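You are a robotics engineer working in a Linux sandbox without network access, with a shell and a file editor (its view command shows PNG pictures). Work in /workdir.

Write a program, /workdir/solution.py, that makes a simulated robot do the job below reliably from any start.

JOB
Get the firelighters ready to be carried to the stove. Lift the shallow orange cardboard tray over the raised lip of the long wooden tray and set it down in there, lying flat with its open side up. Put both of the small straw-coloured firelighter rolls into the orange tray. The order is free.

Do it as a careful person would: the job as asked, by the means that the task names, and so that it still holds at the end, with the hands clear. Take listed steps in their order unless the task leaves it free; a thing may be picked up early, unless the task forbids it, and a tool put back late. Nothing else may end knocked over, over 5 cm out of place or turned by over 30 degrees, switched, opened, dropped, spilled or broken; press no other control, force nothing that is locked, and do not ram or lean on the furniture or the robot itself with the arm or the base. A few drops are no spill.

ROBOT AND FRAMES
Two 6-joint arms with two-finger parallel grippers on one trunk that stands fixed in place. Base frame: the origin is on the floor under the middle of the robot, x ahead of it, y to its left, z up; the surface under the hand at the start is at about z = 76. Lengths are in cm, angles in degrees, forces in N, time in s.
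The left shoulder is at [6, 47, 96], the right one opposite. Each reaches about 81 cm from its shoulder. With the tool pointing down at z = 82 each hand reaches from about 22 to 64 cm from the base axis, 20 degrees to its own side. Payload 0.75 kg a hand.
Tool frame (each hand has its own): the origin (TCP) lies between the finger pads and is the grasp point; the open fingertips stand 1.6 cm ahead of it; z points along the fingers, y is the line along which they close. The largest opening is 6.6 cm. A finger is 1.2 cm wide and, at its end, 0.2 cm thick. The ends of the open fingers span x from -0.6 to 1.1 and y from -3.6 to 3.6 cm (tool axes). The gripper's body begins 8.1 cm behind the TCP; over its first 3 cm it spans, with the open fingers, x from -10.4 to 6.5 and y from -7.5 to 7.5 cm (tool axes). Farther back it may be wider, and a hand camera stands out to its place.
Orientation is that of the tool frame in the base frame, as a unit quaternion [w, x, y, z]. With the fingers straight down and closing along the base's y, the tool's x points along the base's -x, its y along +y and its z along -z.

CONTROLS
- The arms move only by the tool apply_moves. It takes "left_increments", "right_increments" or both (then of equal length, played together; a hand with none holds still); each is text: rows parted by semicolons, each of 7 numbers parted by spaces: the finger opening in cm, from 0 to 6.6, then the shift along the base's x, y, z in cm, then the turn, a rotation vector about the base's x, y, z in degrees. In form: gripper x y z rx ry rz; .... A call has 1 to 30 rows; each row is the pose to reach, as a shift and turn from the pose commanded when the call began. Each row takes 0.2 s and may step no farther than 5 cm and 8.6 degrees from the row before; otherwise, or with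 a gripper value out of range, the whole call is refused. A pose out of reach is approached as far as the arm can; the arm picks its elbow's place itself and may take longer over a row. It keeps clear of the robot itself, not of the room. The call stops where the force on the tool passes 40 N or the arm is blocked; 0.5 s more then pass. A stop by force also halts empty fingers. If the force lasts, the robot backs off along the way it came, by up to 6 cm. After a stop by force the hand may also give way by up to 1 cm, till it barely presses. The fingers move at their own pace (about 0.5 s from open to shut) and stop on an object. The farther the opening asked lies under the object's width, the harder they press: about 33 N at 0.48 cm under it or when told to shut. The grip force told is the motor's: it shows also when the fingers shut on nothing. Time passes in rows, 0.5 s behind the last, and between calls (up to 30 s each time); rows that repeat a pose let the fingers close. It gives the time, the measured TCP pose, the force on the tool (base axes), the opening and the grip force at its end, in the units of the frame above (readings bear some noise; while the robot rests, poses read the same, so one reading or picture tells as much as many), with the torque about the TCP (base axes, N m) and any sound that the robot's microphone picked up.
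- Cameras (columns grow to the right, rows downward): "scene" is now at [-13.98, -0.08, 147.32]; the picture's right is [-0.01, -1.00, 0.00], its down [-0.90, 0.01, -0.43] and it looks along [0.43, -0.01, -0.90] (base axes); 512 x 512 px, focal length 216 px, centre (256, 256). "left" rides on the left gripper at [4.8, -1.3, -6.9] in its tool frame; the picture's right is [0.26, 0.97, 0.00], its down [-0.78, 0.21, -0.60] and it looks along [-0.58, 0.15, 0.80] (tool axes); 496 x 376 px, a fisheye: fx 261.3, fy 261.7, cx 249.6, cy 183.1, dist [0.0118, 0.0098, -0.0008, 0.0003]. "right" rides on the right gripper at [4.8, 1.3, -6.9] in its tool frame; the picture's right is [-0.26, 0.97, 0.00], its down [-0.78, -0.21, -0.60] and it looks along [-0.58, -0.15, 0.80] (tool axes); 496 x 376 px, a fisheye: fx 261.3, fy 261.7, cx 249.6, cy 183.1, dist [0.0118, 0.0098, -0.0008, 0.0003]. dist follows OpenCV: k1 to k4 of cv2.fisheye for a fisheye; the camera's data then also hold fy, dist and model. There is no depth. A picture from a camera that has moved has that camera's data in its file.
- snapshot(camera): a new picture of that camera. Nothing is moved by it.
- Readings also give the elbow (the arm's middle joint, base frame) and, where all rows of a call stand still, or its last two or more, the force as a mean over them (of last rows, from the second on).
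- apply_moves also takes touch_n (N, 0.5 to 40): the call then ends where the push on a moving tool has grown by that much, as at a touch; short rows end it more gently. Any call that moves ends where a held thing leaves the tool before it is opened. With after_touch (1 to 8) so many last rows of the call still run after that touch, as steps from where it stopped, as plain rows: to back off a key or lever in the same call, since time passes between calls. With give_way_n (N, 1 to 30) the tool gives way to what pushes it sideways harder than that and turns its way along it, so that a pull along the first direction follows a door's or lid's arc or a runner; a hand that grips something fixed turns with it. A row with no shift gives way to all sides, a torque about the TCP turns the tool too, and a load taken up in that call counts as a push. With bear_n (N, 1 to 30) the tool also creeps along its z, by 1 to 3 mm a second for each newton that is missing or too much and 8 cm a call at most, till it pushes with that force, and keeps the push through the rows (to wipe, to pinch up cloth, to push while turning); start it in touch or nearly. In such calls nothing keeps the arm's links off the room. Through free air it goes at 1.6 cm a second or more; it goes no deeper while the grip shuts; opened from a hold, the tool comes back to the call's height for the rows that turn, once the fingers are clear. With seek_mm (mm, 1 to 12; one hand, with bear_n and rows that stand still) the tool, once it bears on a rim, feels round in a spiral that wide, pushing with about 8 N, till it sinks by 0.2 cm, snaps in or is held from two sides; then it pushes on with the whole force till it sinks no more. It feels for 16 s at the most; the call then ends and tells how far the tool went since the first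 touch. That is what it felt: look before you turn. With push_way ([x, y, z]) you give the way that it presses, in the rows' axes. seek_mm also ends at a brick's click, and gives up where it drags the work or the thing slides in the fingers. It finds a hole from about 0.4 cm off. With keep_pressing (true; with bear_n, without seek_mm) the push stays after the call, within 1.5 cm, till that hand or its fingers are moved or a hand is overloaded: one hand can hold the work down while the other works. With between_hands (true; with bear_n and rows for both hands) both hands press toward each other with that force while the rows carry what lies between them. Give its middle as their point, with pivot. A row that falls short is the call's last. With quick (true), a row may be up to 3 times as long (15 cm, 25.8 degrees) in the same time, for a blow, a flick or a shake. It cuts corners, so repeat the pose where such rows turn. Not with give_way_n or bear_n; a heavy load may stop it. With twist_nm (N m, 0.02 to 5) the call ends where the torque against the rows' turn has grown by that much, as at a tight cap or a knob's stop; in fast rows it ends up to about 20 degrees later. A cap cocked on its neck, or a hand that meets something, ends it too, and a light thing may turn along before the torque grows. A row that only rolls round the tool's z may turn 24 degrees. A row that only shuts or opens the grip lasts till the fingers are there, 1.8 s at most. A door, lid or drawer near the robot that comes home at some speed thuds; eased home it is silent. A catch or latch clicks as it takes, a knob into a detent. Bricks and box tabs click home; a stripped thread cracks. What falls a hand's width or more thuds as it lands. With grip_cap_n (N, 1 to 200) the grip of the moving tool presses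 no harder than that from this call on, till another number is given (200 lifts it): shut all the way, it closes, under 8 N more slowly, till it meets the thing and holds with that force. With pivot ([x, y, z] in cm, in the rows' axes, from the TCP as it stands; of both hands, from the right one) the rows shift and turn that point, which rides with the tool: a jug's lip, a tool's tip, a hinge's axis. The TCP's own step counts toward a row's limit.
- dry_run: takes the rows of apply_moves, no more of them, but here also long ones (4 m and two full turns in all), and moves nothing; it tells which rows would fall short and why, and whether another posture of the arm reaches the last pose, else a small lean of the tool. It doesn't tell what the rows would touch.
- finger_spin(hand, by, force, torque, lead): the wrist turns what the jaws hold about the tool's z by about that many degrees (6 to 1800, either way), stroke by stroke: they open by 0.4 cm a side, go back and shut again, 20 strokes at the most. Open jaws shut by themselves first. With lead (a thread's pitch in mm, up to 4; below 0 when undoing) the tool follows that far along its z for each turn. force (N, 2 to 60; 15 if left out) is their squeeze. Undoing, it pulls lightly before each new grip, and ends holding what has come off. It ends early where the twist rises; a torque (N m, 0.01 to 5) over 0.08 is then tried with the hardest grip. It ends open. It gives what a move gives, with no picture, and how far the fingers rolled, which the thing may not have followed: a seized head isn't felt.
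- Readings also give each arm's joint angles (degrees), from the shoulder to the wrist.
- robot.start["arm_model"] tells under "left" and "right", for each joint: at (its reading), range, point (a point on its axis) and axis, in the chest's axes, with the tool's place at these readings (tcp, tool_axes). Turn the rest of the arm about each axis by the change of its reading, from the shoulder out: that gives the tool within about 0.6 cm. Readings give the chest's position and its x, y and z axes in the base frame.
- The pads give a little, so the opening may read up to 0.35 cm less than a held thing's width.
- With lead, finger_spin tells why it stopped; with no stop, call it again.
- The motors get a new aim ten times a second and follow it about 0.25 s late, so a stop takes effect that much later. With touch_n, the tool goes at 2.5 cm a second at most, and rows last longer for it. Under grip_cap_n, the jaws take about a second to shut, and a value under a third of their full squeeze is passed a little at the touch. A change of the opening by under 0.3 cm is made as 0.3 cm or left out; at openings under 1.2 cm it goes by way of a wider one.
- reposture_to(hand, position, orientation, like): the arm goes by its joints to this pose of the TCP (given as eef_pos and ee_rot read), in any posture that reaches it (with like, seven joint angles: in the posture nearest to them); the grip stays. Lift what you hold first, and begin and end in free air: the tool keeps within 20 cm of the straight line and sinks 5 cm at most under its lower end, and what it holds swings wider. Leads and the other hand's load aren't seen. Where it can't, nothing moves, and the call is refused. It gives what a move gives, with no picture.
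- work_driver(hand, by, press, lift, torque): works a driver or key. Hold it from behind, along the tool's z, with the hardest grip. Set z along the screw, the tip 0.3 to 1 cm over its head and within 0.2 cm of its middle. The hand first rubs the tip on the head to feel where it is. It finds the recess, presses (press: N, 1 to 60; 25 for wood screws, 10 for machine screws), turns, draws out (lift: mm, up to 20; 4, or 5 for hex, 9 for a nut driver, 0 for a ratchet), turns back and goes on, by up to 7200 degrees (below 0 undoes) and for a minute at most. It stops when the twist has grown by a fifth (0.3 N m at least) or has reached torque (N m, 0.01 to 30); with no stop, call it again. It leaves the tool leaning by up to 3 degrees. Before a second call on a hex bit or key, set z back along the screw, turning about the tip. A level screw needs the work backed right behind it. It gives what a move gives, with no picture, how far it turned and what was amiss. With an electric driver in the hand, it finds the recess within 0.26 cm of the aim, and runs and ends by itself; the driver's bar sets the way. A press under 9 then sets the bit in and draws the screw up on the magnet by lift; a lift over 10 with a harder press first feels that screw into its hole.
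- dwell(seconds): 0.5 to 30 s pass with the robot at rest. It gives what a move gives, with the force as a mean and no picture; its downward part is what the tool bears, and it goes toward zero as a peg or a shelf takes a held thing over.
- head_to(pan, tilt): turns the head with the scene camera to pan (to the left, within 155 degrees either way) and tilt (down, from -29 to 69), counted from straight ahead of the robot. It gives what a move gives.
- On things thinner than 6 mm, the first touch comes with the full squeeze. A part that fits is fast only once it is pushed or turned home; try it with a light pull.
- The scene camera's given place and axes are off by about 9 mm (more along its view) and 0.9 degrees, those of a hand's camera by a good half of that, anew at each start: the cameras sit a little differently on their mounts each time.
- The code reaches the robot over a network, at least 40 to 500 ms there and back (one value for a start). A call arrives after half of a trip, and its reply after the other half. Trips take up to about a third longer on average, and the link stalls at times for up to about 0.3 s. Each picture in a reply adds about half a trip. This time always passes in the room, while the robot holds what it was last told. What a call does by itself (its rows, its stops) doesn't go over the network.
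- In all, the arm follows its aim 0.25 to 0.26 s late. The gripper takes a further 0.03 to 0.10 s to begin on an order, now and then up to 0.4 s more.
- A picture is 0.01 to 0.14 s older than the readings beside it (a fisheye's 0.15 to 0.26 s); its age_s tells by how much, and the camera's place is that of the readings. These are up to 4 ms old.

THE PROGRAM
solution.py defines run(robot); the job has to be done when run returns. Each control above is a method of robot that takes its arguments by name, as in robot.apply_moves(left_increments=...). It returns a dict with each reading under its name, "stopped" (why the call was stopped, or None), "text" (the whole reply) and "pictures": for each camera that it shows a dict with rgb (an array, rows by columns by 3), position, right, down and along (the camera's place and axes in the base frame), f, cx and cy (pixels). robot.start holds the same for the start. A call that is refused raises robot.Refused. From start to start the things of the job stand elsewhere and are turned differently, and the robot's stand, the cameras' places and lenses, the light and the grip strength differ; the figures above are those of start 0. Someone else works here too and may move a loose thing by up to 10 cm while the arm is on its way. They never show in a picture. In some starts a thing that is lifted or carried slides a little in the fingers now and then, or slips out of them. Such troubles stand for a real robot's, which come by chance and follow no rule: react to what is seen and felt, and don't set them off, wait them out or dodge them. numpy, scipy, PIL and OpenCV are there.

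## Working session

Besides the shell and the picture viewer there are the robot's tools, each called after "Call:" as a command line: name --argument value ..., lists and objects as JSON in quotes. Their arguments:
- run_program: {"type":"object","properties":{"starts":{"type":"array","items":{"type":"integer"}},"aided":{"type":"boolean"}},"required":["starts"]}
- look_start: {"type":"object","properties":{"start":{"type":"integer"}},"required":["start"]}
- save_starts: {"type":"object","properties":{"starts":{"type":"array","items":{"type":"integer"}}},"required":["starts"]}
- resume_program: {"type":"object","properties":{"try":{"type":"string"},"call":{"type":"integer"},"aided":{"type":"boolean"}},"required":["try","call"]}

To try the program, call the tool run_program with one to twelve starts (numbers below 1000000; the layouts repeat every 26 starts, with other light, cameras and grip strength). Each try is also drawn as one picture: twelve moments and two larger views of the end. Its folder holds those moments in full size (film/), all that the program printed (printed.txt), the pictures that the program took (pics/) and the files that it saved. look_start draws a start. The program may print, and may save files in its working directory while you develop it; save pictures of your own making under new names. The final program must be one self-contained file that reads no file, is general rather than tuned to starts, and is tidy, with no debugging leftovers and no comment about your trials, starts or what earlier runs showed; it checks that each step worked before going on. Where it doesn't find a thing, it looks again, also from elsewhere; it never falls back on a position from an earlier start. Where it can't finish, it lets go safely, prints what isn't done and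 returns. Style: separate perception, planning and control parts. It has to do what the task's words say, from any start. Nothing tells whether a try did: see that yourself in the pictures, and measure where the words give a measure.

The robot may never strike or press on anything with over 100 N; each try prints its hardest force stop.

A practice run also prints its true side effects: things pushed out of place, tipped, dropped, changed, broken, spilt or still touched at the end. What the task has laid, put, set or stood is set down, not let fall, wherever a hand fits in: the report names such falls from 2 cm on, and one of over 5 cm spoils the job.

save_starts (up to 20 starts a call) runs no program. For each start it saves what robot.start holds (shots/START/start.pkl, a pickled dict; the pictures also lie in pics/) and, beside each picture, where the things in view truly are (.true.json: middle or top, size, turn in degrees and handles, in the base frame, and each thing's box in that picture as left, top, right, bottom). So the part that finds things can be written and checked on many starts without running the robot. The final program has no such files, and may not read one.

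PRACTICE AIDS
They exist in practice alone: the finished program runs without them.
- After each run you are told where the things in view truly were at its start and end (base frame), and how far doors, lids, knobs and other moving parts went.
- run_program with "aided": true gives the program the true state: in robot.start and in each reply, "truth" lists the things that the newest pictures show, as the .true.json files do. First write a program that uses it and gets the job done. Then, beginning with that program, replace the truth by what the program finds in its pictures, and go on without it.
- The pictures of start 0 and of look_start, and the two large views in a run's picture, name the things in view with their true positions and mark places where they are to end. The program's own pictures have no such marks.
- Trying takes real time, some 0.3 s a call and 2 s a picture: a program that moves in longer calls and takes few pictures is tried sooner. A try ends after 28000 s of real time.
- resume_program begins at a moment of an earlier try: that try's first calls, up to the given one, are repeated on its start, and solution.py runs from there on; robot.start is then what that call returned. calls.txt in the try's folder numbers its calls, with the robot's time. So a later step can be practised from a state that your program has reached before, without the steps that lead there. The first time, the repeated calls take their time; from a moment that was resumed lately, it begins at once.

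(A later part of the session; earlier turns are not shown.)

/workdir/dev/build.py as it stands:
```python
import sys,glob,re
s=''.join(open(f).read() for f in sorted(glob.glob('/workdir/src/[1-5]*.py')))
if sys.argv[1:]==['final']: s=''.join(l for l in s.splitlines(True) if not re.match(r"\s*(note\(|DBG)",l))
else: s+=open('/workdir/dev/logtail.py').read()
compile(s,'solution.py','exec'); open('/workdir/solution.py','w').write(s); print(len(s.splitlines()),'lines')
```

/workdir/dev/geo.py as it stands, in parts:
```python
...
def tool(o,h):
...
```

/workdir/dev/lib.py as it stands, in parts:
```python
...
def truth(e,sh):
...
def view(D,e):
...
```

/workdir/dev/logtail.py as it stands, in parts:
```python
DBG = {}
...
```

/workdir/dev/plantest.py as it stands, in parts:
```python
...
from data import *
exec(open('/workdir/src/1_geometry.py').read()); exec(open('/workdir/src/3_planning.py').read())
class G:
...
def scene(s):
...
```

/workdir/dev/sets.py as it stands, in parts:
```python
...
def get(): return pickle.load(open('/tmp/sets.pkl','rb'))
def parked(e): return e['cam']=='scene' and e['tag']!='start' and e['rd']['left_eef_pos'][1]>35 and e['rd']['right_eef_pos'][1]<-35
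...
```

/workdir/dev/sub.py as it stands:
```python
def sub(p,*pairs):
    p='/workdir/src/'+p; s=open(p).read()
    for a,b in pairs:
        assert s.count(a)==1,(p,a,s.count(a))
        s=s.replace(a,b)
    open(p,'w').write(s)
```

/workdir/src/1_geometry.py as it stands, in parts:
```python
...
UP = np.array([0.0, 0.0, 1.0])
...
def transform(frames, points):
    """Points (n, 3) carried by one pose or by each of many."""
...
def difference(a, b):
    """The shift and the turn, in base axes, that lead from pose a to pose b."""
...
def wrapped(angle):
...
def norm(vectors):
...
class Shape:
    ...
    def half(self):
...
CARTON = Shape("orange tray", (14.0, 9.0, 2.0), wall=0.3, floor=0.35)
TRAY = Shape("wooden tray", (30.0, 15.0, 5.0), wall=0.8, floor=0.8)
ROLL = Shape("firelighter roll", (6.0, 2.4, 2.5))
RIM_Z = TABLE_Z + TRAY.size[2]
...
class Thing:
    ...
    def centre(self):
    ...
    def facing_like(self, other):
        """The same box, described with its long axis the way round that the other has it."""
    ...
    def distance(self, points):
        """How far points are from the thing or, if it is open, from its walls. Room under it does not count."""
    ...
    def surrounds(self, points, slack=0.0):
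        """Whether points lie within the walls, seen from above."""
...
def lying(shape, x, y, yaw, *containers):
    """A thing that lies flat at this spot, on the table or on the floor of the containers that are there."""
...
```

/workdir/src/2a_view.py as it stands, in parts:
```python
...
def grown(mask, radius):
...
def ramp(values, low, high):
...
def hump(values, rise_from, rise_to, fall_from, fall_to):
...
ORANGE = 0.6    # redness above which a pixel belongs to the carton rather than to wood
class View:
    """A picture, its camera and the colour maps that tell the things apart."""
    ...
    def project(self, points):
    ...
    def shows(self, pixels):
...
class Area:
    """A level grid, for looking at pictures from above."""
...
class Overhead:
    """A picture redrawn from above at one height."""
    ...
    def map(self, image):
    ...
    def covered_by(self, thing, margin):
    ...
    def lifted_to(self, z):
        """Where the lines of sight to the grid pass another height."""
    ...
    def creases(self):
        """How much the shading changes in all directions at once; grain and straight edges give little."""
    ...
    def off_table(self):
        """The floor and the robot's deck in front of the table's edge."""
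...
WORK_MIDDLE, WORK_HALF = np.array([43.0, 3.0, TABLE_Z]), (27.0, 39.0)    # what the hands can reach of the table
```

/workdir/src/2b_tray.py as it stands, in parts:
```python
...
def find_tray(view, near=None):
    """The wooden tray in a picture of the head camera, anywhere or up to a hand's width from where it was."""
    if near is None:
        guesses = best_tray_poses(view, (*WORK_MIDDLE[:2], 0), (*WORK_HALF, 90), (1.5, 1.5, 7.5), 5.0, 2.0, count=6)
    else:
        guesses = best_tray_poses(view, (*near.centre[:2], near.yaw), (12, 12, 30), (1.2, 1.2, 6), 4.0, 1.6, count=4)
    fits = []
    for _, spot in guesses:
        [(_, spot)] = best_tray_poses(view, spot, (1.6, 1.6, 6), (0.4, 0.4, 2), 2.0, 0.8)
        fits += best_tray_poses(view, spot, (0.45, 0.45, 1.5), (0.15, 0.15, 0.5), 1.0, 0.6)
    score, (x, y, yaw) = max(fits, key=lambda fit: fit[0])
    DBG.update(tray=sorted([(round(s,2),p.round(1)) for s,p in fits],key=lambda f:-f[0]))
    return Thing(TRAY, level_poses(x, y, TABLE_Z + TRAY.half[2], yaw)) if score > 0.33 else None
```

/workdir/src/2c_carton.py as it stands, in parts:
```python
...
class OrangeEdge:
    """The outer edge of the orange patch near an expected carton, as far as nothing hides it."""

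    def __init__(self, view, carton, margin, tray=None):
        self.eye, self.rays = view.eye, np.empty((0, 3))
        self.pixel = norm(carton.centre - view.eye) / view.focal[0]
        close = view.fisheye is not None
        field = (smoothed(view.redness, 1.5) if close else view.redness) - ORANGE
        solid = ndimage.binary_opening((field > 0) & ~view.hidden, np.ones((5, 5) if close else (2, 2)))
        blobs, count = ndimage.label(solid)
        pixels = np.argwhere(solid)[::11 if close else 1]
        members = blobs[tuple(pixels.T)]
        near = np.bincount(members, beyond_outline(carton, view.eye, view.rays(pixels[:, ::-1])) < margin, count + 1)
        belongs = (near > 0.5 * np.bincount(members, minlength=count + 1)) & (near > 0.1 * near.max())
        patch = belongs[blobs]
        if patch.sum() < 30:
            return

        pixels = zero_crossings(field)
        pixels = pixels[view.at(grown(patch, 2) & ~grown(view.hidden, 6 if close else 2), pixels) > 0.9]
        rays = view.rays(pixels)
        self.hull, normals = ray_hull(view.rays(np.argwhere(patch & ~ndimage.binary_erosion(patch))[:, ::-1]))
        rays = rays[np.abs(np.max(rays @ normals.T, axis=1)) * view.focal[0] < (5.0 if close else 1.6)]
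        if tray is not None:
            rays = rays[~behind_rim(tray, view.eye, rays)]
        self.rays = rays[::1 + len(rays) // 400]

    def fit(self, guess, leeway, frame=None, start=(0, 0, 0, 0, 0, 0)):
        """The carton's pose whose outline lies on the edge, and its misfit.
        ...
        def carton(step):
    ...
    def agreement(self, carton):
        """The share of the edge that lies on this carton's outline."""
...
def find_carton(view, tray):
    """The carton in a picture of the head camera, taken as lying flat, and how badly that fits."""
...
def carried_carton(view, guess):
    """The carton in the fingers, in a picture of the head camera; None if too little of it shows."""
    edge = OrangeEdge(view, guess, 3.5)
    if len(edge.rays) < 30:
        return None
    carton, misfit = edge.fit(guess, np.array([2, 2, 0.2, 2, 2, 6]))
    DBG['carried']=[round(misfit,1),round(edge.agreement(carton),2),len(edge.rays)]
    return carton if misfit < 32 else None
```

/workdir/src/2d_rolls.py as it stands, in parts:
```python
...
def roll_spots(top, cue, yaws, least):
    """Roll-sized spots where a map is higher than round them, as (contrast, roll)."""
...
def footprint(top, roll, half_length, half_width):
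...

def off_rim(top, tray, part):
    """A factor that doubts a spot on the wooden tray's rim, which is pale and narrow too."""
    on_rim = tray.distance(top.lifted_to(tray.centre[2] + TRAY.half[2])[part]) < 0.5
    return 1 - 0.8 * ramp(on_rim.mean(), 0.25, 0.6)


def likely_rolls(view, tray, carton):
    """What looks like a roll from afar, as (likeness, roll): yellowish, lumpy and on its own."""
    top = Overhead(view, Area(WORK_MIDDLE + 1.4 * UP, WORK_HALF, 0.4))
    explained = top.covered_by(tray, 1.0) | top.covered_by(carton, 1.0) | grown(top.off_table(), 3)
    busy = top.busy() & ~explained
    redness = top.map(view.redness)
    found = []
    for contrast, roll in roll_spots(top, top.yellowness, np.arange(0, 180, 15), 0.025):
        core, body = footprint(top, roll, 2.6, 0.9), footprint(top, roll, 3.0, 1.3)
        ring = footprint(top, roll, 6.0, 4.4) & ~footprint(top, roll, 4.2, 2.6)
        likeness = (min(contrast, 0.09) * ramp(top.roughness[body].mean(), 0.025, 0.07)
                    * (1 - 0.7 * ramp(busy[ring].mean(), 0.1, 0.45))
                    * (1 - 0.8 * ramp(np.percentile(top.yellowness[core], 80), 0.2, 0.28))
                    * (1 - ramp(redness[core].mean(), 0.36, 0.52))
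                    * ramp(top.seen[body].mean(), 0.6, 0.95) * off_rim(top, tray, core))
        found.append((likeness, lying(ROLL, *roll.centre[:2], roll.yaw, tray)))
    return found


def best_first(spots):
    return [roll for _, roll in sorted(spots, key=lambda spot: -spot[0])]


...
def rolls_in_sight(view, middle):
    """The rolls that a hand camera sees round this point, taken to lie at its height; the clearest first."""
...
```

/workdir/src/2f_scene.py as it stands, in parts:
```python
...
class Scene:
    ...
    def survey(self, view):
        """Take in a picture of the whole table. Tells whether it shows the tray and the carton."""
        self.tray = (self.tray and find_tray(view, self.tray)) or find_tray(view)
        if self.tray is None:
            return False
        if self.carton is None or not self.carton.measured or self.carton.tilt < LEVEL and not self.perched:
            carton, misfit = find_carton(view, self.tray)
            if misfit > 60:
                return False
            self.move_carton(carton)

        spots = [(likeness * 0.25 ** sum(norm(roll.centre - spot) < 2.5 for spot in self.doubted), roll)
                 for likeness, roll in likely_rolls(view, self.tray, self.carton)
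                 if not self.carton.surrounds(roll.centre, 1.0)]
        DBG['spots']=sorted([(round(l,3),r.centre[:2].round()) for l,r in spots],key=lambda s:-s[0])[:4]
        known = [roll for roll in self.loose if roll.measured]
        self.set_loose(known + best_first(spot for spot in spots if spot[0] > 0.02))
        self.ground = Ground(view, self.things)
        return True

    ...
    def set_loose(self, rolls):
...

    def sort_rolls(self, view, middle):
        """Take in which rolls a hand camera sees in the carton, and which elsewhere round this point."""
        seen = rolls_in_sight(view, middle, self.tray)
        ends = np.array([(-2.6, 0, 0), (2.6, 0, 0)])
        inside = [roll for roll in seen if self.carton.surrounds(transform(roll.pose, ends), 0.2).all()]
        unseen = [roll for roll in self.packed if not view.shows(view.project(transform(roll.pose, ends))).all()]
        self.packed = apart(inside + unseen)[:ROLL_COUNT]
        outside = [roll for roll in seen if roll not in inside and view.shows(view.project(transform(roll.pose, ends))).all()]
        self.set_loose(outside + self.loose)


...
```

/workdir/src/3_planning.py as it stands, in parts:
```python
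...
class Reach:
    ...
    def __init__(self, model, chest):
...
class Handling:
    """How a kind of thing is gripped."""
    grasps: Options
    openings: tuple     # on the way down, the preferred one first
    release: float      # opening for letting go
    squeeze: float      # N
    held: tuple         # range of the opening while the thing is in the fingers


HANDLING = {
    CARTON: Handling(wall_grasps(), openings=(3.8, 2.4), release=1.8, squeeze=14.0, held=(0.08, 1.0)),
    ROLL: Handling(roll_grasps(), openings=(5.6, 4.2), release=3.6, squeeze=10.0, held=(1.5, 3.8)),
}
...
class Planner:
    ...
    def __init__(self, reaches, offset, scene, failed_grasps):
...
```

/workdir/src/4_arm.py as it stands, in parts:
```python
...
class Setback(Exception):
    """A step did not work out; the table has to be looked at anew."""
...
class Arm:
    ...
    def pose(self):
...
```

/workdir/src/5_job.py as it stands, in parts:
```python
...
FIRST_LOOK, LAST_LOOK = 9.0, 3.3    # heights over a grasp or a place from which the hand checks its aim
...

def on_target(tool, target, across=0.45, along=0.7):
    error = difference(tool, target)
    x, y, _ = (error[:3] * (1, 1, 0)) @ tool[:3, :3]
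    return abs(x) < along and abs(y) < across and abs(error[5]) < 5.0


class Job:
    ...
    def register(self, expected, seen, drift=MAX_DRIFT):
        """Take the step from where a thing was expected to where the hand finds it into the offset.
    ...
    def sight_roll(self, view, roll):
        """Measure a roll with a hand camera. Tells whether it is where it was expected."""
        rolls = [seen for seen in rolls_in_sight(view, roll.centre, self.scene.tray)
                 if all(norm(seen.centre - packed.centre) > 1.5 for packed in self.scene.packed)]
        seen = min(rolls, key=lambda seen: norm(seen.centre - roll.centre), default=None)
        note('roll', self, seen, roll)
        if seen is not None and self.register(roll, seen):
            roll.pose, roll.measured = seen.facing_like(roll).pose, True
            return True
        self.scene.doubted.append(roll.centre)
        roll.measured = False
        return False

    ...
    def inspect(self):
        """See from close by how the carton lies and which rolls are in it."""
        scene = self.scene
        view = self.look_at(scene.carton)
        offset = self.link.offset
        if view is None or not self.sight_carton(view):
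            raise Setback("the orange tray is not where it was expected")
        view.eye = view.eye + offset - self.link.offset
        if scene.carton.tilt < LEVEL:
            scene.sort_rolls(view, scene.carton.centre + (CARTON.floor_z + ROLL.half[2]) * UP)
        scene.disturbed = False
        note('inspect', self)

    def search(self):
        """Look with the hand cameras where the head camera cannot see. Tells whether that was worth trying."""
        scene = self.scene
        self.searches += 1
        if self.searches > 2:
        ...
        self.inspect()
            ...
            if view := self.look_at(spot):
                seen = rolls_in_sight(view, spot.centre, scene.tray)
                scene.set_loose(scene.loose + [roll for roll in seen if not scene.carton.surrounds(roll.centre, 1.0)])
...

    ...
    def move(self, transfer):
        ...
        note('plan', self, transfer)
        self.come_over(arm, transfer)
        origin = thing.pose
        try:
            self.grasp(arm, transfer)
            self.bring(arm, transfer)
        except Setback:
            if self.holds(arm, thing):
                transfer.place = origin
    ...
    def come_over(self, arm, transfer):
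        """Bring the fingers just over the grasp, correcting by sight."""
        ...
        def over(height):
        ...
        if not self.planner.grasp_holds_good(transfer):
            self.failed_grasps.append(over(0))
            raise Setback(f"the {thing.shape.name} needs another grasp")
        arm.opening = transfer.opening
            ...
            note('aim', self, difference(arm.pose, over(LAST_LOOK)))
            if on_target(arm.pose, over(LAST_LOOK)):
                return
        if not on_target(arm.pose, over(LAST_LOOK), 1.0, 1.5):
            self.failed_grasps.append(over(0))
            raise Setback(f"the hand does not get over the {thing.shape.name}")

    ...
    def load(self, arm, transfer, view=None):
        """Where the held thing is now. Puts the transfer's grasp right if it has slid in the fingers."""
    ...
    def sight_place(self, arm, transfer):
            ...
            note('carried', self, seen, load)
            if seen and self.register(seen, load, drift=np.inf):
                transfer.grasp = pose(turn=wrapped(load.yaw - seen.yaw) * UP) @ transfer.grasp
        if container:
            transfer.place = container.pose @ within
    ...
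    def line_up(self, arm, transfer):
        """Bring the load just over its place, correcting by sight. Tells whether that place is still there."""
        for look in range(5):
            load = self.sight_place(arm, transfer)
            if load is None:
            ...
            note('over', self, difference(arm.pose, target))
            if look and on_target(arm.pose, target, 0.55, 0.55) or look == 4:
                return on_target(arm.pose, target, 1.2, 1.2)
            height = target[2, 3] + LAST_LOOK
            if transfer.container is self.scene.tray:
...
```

```bash
cd /workdir/dev && cat > t_head.py <<'E'
from lib import *
import pickle,os
from multiprocessing import Pool
D=get()
def prep(k):
    e=D[k]
    if e['cam']!='scene' or not(parked(e) or e['tag']=='start'): return None
    TT=truth(e,TRAY)
    if not TT: return None
    v=View(e['pic']); t=find_tray(v,TT[0])
    if t is None: return None
    c,m=find_carton(v,t)
    if c is None or m>60: return None
    return k,t.pose,c.pose
def one(a):
    k,t,c=a; e=D[k]; view=View(e['pic']); tray,carton=Thing(TRAY,t),Thing(CARTON,c); off=tray.centre-truth(e,TRAY)[0].centre
    top = Overhead(view, Area(WORK_MIDDLE + 1.4 * UP, WORK_HALF, 0.4))
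    explained = top.covered_by(tray, 1.0) | top.covered_by(carton, 1.0) | grown(top.off_table(), 3)
    busy = top.busy() & ~explained; redness = top.map(view.redness); cr=top.creases(); rows=[]
    T=[x for x in truth(e,ROLL)]; got=set()
    for contrast, roll in roll_spots(top, top.yellowness, np.arange(0, 180, 15), 0.02):
        if carton.surrounds(roll.centre,1.): continue
        core, body = footprint(top, roll, 2.6, 0.9), footprint(top, roll, 3.0, 1.3)
        ring = footprint(top, roll, 6.0, 4.4) & ~footprint(top, roll, 4.2, 2.6)
        d=[norm((roll.centre-off-x.centre)[:2]) for x in T]; L=1 if d and min(d)<2.5 else 0 if not d or min(d)>4 else -1
        rr=ring&~explained
        f=[contrast,top.roughness[body].mean(),busy[ring].mean(),np.percentile(top.yellowness[core],80),redness[core].mean(),top.seen[body].mean(),off_rim(top,tray,core),cr[core].mean(),np.percentile(cr[core],15),(cr*~explained)[ring].mean(),
           np.percentile(redness[core],10),explained[core].mean(),np.percentile(top.map(view.warmth)[core],10)]
        rows.append((e['id'],L,(roll.centre-off)[:2].round(),np.array(f),e['tag']=='start',int(np.argmin(d)) if d else -1))
    return rows
if __name__=='__main__':
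    cv2.setNumThreads(1)
    with Pool(2) as p:
        if not os.path.exists('/tmp/prep.pkl') or sys.argv[1:]: pickle.dump([x for x in p.map(prep,range(len(D)),4) if x],open('/tmp/prep.pkl','wb'))
        rows=sum(p.map(one,pickle.load(open('/tmp/prep.pkl','rb'))),[])
    pickle.dump(rows,open('/tmp/rows.pkl','wb'))
    a=np.array([r[3] for r in rows if r[1]==1]); b=np.array([r[3] for r in rows if r[1]==0]); b=b[(b[:,0]>.03)&(b[:,1]>.04)&(b[:,5]>.8)&(b[:,4]<.45)]; print(len(a),len(b)); np.set_printoptions(precision=3)
    for i,n in enumerate('contrast rough busy y80 red seen rim cr cr15 crring red10 expl warm10'.split()): print(f'{n:8s}',np.percentile(a[:,i],[0,2,10,50,90,98,100]),np.percentile(b[:,i],[0,10,25,50,75,90,100]))
E
time python t_head.py
```

```text
231 1453
contrast [0.043 0.051 0.065 0.096 0.134 0.147 0.157] [0.03  0.032 0.036 0.045 0.071 0.101 0.183]
rough    [0.045 0.059 0.069 0.116 0.187 0.219 0.265] [0.04  0.058 0.093 0.138 0.183 0.233 0.374]
busy     [0.    0.    0.    0.057 0.108 0.158 0.216] [0.    0.013 0.075 0.306 0.544 0.727 1.   ]
y80      [0.118 0.119 0.129 0.158 0.195 0.214 0.224] [0.009 0.071 0.09  0.115 0.182 0.247 0.32 ]
red      [0.069 0.112 0.16  0.221 0.29  0.33  0.397] [-0.293  0.117  0.196  0.292  0.375  0.433  0.45 ]
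seen     [1. 1. 1. 1. 1. 1. 1.] [0.823 0.979 1.    1.    1.    1.    1.   ]
rim      [1. 1. 1. 1. 1. 1. 1.] [0.2   0.2   0.603 1.    1.    1.    1.   ]
cr       [0.11  0.12  0.144 0.189 0.234 0.269 0.297] [0.007 0.045 0.07  0.101 0.135 0.166 0.247]
cr15     [0.071 0.082 0.098 0.147 0.194 0.232 0.268] [0.002 0.026 0.038 0.057 0.078 0.102 0.211]
crring   [0.016 0.018 0.027 0.049 0.066 0.081 0.106] [0.    0.006 0.019 0.054 0.086 0.102 0.177]
red10    [-0.196 -0.001  0.061  0.125  0.217  0.284  0.368] [-0.512  0.042  0.082  0.162  0.288  0.39   0.437]
expl     [0.    0.    0.    0.    0.102 0.552 1.   ] [0. 0. 0. 0. 1. 1. 1.]
warm10   [0.072 0.111 0.136 0.211 0.283 0.339 0.361] [0.007 0.116 0.165 0.228 0.298 0.359 0.6  ]
real	1m3.303s
user	1m54.794s
sys	0m9.223s
```

```bash
cd /workdir/dev && cat > t_head2.py <<'E'
from lib import *
import pickle,collections
rows=pickle.load(open('/tmp/rows.pkl','rb'))
def old(f):
    c,rough,busy,y80,red,seen,rim,cr,cr15,crr,r10,ex,w10=f
    return min(c,.09)*ramp(rough,.025,.07)*(1-.7*ramp(busy,.1,.45))*(1-.8*ramp(y80,.2,.28))*(1-ramp(red,.36,.52))*ramp(seen,.6,.95)*rim
def new(f):
    c,rough,busy,y80,red,seen,rim,cr,cr15,crr,r10,ex,w10=f
    return min(c,.09)*ramp(cr15,.03,.11)*(1-.8*ramp(busy,.1,.4))*hump(y80,.07,.12,.21,.3)*(1-ramp(red,.36,.52))*ramp(seen,.6,.95)*rim
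for fn in(old,new):
    by=collections.defaultdict(list)
    for r in rows: by[r[0]].append(r)
    tm=[];fm=[];bad=[]
    for id_,rs in by.items():
        T={}
        for r in rs:
            if r[1]==1: T[r[5]]=max(T.get(r[5],(0,)),(fn(r[3]),tuple(r[2]),tuple(r[3])))
        F=max([(fn(r[3]),tuple(r[2]),tuple(r[3])) for r in rs if r[1]==0],default=(0,0,0))
        fm.append((F,id_)); tm+=[(t,id_) for t in T.values()]
        if T and min(T.values())[0]<F[0]: bad.append(id_)
    print(fn.__name__,np.round(np.percentile([t[0][0] for t in tm],[0,2,10,50]),3).tolist(),np.round(np.percentile([t[0][0] for t in fm],[50,75,90,98,100]),3).tolist(),bad)
print('contrast rough busy y80 red seen rim cr cr15 crring red10 expl warm10')
for t,i in sorted(tm)[:5]: print('T',i,'%.3f'%t[0],np.array(t[1]),np.array(t[2]))
for t,i in sorted(fm)[::-1][:10]: print('F',i,'%.3f'%t[0],np.array(t[1]),np.array(t[2]))
E
python t_head2.py
```

```text
old [0.029, 0.05, 0.064, 0.089] [0.039, 0.049, 0.065, 0.07, 0.079] ['s39', '005-0:4', '005-0:101', '006-5:6', '006-5:31', '008-0:4', '009-32:4', '009-7:4']
new [0.035, 0.047, 0.06, 0.088] [0.021, 0.037, 0.056, 0.066, 0.072] ['005-0:4', '008-0:4', '008-9:126', '008-9:130', '009-7:4']
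contrast rough busy y80 red seen rim cr cr15 crring red10 expl warm10
T 008-9:149 0.035 [32. -4.] [0.07 0.08 0.02 0.18 0.23 1.   1.   0.12 0.07 0.05 0.15 0.   0.24]
T 008-9:157 0.036 [32. -4.] [0.07 0.08 0.02 0.18 0.23 1.   1.   0.12 0.07 0.05 0.15 0.   0.24]
T 008-9:130 0.041 [32. -2.] [0.07 0.07 0.1  0.18 0.27 1.   1.   0.12 0.08 0.06 0.18 0.   0.25]
T 008-9:126 0.041 [32. -2.] [0.07 0.07 0.1  0.18 0.26 1.   1.   0.11 0.08 0.06 0.17 0.   0.25]
T 008-9:153 0.047 [32. -2.] [0.07 0.07 0.11 0.18 0.27 1.   1.   0.12 0.08 0.06 0.17 0.   0.25]
F 007-3:108 0.072 [64. 21.] [ 0.08  0.15  0.13  0.18  0.21  1.    1.    0.19  0.13  0.05 -0.03  0.    0.2 ]
F 007-3:59 0.067 [64. 21.] [ 0.08  0.16  0.16  0.18  0.16  1.    1.    0.19  0.11  0.05 -0.04  0.    0.18]
F 007-3:32 0.066 [64. 21.] [ 0.08  0.16  0.17  0.19  0.17  1.    1.    0.2   0.12  0.05 -0.05  0.    0.19]
F 005-3:78 0.066 [64. 21.] [ 0.08  0.16  0.17  0.18  0.18  1.    1.    0.19  0.12  0.05 -0.07  0.    0.2 ]
F 009-7:4 0.065 [65. 21.] [ 0.08  0.16  0.16  0.17  0.07  1.    1.    0.18  0.11  0.04 -0.18  0.    0.15]
F 007-3:134 0.064 [64. 21.] [ 0.08  0.16  0.16  0.18  0.15  1.    1.    0.2   0.12  0.05 -0.06  0.    0.18]
F 007-3:88 0.064 [64. 21.] [ 0.08  0.16  0.16  0.18  0.17  1.    1.    0.18  0.11  0.06 -0.03  0.    0.2 ]
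F 007-3:92 0.064 [64. 21.] [ 0.08  0.16  0.16  0.18  0.16  1.    1.    0.2   0.12  0.05 -0.02  0.    0.18]
F 005-3:30 0.064 [64. 22.] [ 0.08  0.16  0.17  0.18  0.17  1.    1.    0.19  0.11  0.05 -0.04  0.    0.19]
F 005-3:55 0.064 [64. 21.] [ 0.07  0.15  0.15  0.17  0.2   1.    1.    0.17  0.11  0.05 -0.02  0.    0.19]
```

```bash
cd /workdir/dev && python - <<'E'
s=open('t_head2.py').read()
s=s.replace("return min(c,.09)*ramp(cr15,.03,.11)*(1-.8*ramp(busy,.1,.4))*hump(y80,.07,.12,.21,.3)*(1-ramp(red,.36,.52))*ramp(seen,.6,.95)*rim","return min(c,.08)*ramp(cr15,.02,.09)*(1-.8*ramp(busy,.08,.35))*hump(y80,.07,.12,.21,.3)*(1-ramp(red,.36,.52))*ramp(seen,.6,.95)*rim*(.5+.5*ramp(r10,-.08,.04))")
open('t_head2.py','w').write(s)
E
python t_head2.py
```

```text
old [0.029, 0.05, 0.064, 0.089] [0.039, 0.049, 0.065, 0.07, 0.079] ['s39', '005-0:4', '005-0:101', '006-5:6', '006-5:31', '008-0:4', '009-32:4', '009-7:4']
new [0.035, 0.048, 0.057, 0.08] [0.019, 0.03, 0.038, 0.048, 0.05] []
contrast rough busy y80 red seen rim cr cr15 crring red10 expl warm10
T s17 0.035 [30.  1.] [ 0.1   0.16  0.12  0.18  0.07  1.    1.    0.18  0.12  0.05 -0.2   0.    0.14]
T 009-32:4 0.047 [31. -5.] [0.05 0.08 0.11 0.15 0.11 1.   1.   0.2  0.15 0.06 0.06 0.   0.13]
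T 005-0:4 0.048 [29.  8.] [0.05 0.08 0.11 0.12 0.24 1.   1.   0.2  0.14 0.06 0.09 0.08 0.16]
T s25 0.048 [29. -9.] [0.13 0.14 0.22 0.18 0.27 1.   1.   0.16 0.14 0.05 0.2  0.   0.28]
T 008-4:106 0.048 [ 27. -11.] [0.05 0.14 0.09 0.13 0.17 1.   1.   0.21 0.15 0.03 0.07 0.27 0.11]
F 008-9:103 0.050 [61. 30.] [0.06 0.06 0.15 0.17 0.3  1.   1.   0.14 0.09 0.04 0.13 0.   0.24]
F 008-9:107 0.049 [61. 30.] [0.06 0.06 0.16 0.17 0.3  1.   1.   0.14 0.09 0.04 0.14 0.   0.24]
F 008-9:130 0.048 [61. 29.] [0.06 0.07 0.14 0.17 0.26 1.   1.   0.15 0.1  0.04 0.13 0.   0.2 ]
F 008-9:99 0.048 [61. 30.] [0.07 0.06 0.17 0.17 0.3  1.   1.   0.14 0.1  0.04 0.13 0.   0.24]
F 008-9:126 0.047 [61. 30.] [0.06 0.06 0.17 0.17 0.3  1.   1.   0.14 0.09 0.04 0.13 0.   0.24]
F 007-3:108 0.047 [64. 21.] [ 0.08  0.15  0.13  0.18  0.21  1.    1.    0.19  0.13  0.05 -0.03  0.    0.2 ]
F 005-3:55 0.043 [64. 21.] [ 0.07  0.15  0.15  0.17  0.2   1.    1.    0.17  0.11  0.05 -0.02  0.    0.19]
F s36 0.042 [ 54. -35.] [0.08 0.04 0.2  0.18 0.37 1.   1.   0.12 0.08 0.08 0.31 0.   0.4 ]
F 007-3:92 0.042 [64. 21.] [ 0.08  0.16  0.16  0.18  0.16  1.    1.    0.2   0.12  0.05 -0.02  0.    0.18]
F 007-3:88 0.042 [64. 21.] [ 0.08  0.16  0.16  0.18  0.17  1.    1.    0.18  0.11  0.06 -0.03  0.    0.2 ]
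```

```bash
cd /workdir && PYTHONPATH=dev python - <<'E'
from sub import sub
s=open('src/2d_rolls.py').read()
a=s.index('def off_rim'); b=s.index('def best_first')
s=s[:a]+'''def likely_rolls(view, tray, carton):
    """What looks like a roll from afar, as (likeness, roll): yellowish, lumpy and on its own."""
    top = Overhead(view, Area(WORK_MIDDLE + 1.4 * UP, WORK_HALF, 0.4))
    explained = top.covered_by(tray, 1.0) | top.covered_by(carton, 1.0) | grown(top.off_table(), 3)
    busy = top.busy() & ~explained
    rim = tray.distance(top.lifted_to(RIM_Z)) < 0.5
    redness, creases = top.map(view.redness), top.creases()
    found = []
    for contrast, roll in roll_spots(top, top.yellowness, np.arange(0, 180, 15), 0.025):
        core, body = footprint(top, roll, 2.6, 0.9), footprint(top, roll, 3.0, 1.3)
        ring = footprint(top, roll, 6.0, 4.4) & ~footprint(top, roll, 4.2, 2.6)
        colour = (hump(np.percentile(top.yellowness[core], 80), 0.07, 0.12, 0.21, 0.3) * ramp(redness[core].mean(), 0.52, 0.36)
                  * (0.5 + 0.5 * ramp(np.percentile(redness[core], 10), -0.08, 0.04)))
        lumpy = ramp(np.percentile(creases[core], 15), 0.02, 0.09)
        alone = ((1 - 0.8 * ramp(busy[ring].mean(), 0.08, 0.35)) * (1 - 0.8 * ramp(rim[core].mean(), 0.25, 0.6))
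                 * ramp(top.seen[body].mean(), 0.6, 0.95))
        likeness = ramp(contrast, 0.0, 0.08) * colour * lumpy * alone
        found.append((likeness, lying(ROLL, *roll.centre[:2], roll.yaw, tray)))
    return found


'''+s[b:]
open('src/2d_rolls.py','w').write(s)
sub('2f_scene.py',('''        spots = [(likeness * 0.25 ** sum(norm(roll.centre - spot) < 2.5 for spot in self.doubted), roll)
                 for likeness, roll in likely_rolls(view, self.tray, self.carton)
                 if not self.carton.surrounds(roll.centre, 1.0)]''','''        spots = [(likeness * 0.42 ** sum(norm(roll.centre - spot) < 2.5 for spot in self.doubted), roll)
                 for likeness, roll in likely_rolls(view, self.tray, self.carton)
                 if likeness > 0.25 and not self.carton.surrounds(roll.centre, 1.0)]'''),
('spot[0] > 0.02))','spot[0] > 0.16))'),
('''and which elsewhere round this point."""
        seen = rolls_in_sight(view, middle, self.tray)''','''and which beside it in the tray."""
        seen = rolls_in_sight(view, self.carton.centre + (CARTON.floor_z + ROLL.half[2]) * UP)'''),
('def sort_rolls(self, view, middle):','def sort_rolls(self, view):'),
('''        outside = [roll for roll in seen if roll not in inside and view.shows(view.project(transform(roll.pose, ends))).all()]
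        self.set_loose(outside + self.loose)''','''        beside = [roll for roll in seen if roll not in inside and self.tray.surrounds(roll.centre, 0.5)]
        self.set_loose(beside + self.loose)'''))
sub('2c_carton.py',('def __init__(self, view, carton, margin, tray=None):','def __init__(self, view, carton, margin, tray=None, level=ORANGE):'),
('else view.redness) - ORANGE','else view.redness) - level'),
('''    edge = OrangeEdge(view, guess, 3.5)
    if len(edge.rays) < 30:
        return None
    carton, misfit = edge.fit(guess, np.array([2, 2, 0.2, 2, 2, 6]))
    DBG['carried']=[round(misfit,1),round(edge.agreement(carton),2),len(edge.rays)]
    return carton if misfit < 32 else None''','''    fits = []
    for level, handicap in ((ORANGE + 0.05, 0.0), (ORANGE, 4.0)):    # its shadow may pass the lower level too
        edge = OrangeEdge(view, guess, 3.5, level=level)
        if len(edge.rays) >= 30:
            carton, misfit = edge.fit(guess, np.array([2, 2, 0.2, 2, 2, 6]))
            fits.append((carton, misfit + handicap))
    carton, misfit = min(fits, key=lambda fit: fit[1], default=(None, np.inf))
    DBG['carried']=[round(f[1],1) for f in fits]
    return carton if misfit < 26 else None'''))
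sub('3_planning.py',('''    held: tuple         # range of the opening while the thing is in the fingers
''','''    held: tuple         # range of the opening while the thing is in the fingers
    skew: float         # how far the hand may be turned off the planned grasp or place
    leeway: float       # how far the thing may be set down off its place
'''),
('held=(0.08, 1.0)),','held=(0.08, 1.0),\n                     skew=5.0, leeway=0.8),'),('held=(1.5, 3.8)),','held=(1.5, 3.8),\n                   skew=11.0, leeway=0.55),'))
sub('5_job.py',('''def on_target(tool, target, across=0.45, along=0.7):
    error = difference(tool, target)
    x, y, _ = (error[:3] * (1, 1, 0)) @ tool[:3, :3]
    return abs(x) < along and abs(y) < across and abs(error[5]) < 5.0''','''def miss(tool, target, along, across, skew):
    """How far the tool is beside its target or turned off it, as a share of what is allowed."""
    error = difference(tool, target)
    x, y, _ = (error[:3] * (1, 1, 0)) @ tool[:3, :3]
    return max(abs(x) / along, abs(y) / across, abs(error[5]) / skew)'''),
('rolls_in_sight(view, roll.centre, self.scene.tray)','rolls_in_sight(view, roll.centre)'),
('''        if seen is not None and self.register(roll, seen):
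            roll.pose, roll.measured = seen.facing_like(roll).pose, True
            return True
''','''        if seen is not None:
            seen = seen.facing_like(roll)
            turned = roll.measured and abs(wrapped(seen.yaw - roll.yaw)) > 30
            if not turned and self.register(roll, seen):
                roll.pose, roll.measured = seen.pose, True
                return True
'''),
('scene.sort_rolls(view, scene.carton.centre + (CARTON.floor_z + ROLL.half[2]) * UP)','scene.sort_rolls(view)'),
('rolls_in_sight(view, spot.centre, scene.tray)','rolls_in_sight(view, spot.centre)'),
('''            self.failed_grasps.append(over(0))
            raise Setback(f"the {thing.shape.name} needs another grasp")''','''            raise Setback(f"the {thing.shape.name} needs another grasp")'''),
('''            if on_target(arm.pose, over(LAST_LOOK)):
                return
        if not on_target(arm.pose, over(LAST_LOOK), 1.0, 1.5):
            self.failed_grasps.append(over(0))
            raise Setback''','''            off = miss(arm.pose, over(LAST_LOOK), 0.9, 0.13 * transfer.opening, HANDLING[thing.shape].skew)
            if off < 1.0:
                return
        if off > 2.0:
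            raise Setback'''),
('''        self.come_over(arm, transfer)
        origin = thing.pose
''','''        try:
            self.come_over(arm, transfer)
        except Setback:
            self.failed_grasps.append(thing.pose @ transfer.grasp)
            raise
        origin = thing.pose
'''),
('''            if seen and self.register(seen, load, drift=np.inf):
                transfer.grasp = pose(turn=wrapped(load.yaw - seen.yaw) * UP) @ transfer.grasp
''','''            if seen:
                self.register(seen, load, drift=np.inf)
'''),
('''        for look in range(5):
''','''        handling = HANDLING[transfer.thing.shape]
        for look in range(5):
'''),
('''            if look and on_target(arm.pose, target, 0.55, 0.55) or look == 4:
                return on_target(arm.pose, target, 1.2, 1.2)
''','''            off = miss(arm.pose, target, handling.leeway, handling.leeway, handling.skew)
            if look and off < 1.0 or look == 4:
                return off < 1.8
'''))
E
python dev/build.py
```

```text
1709 lines
```

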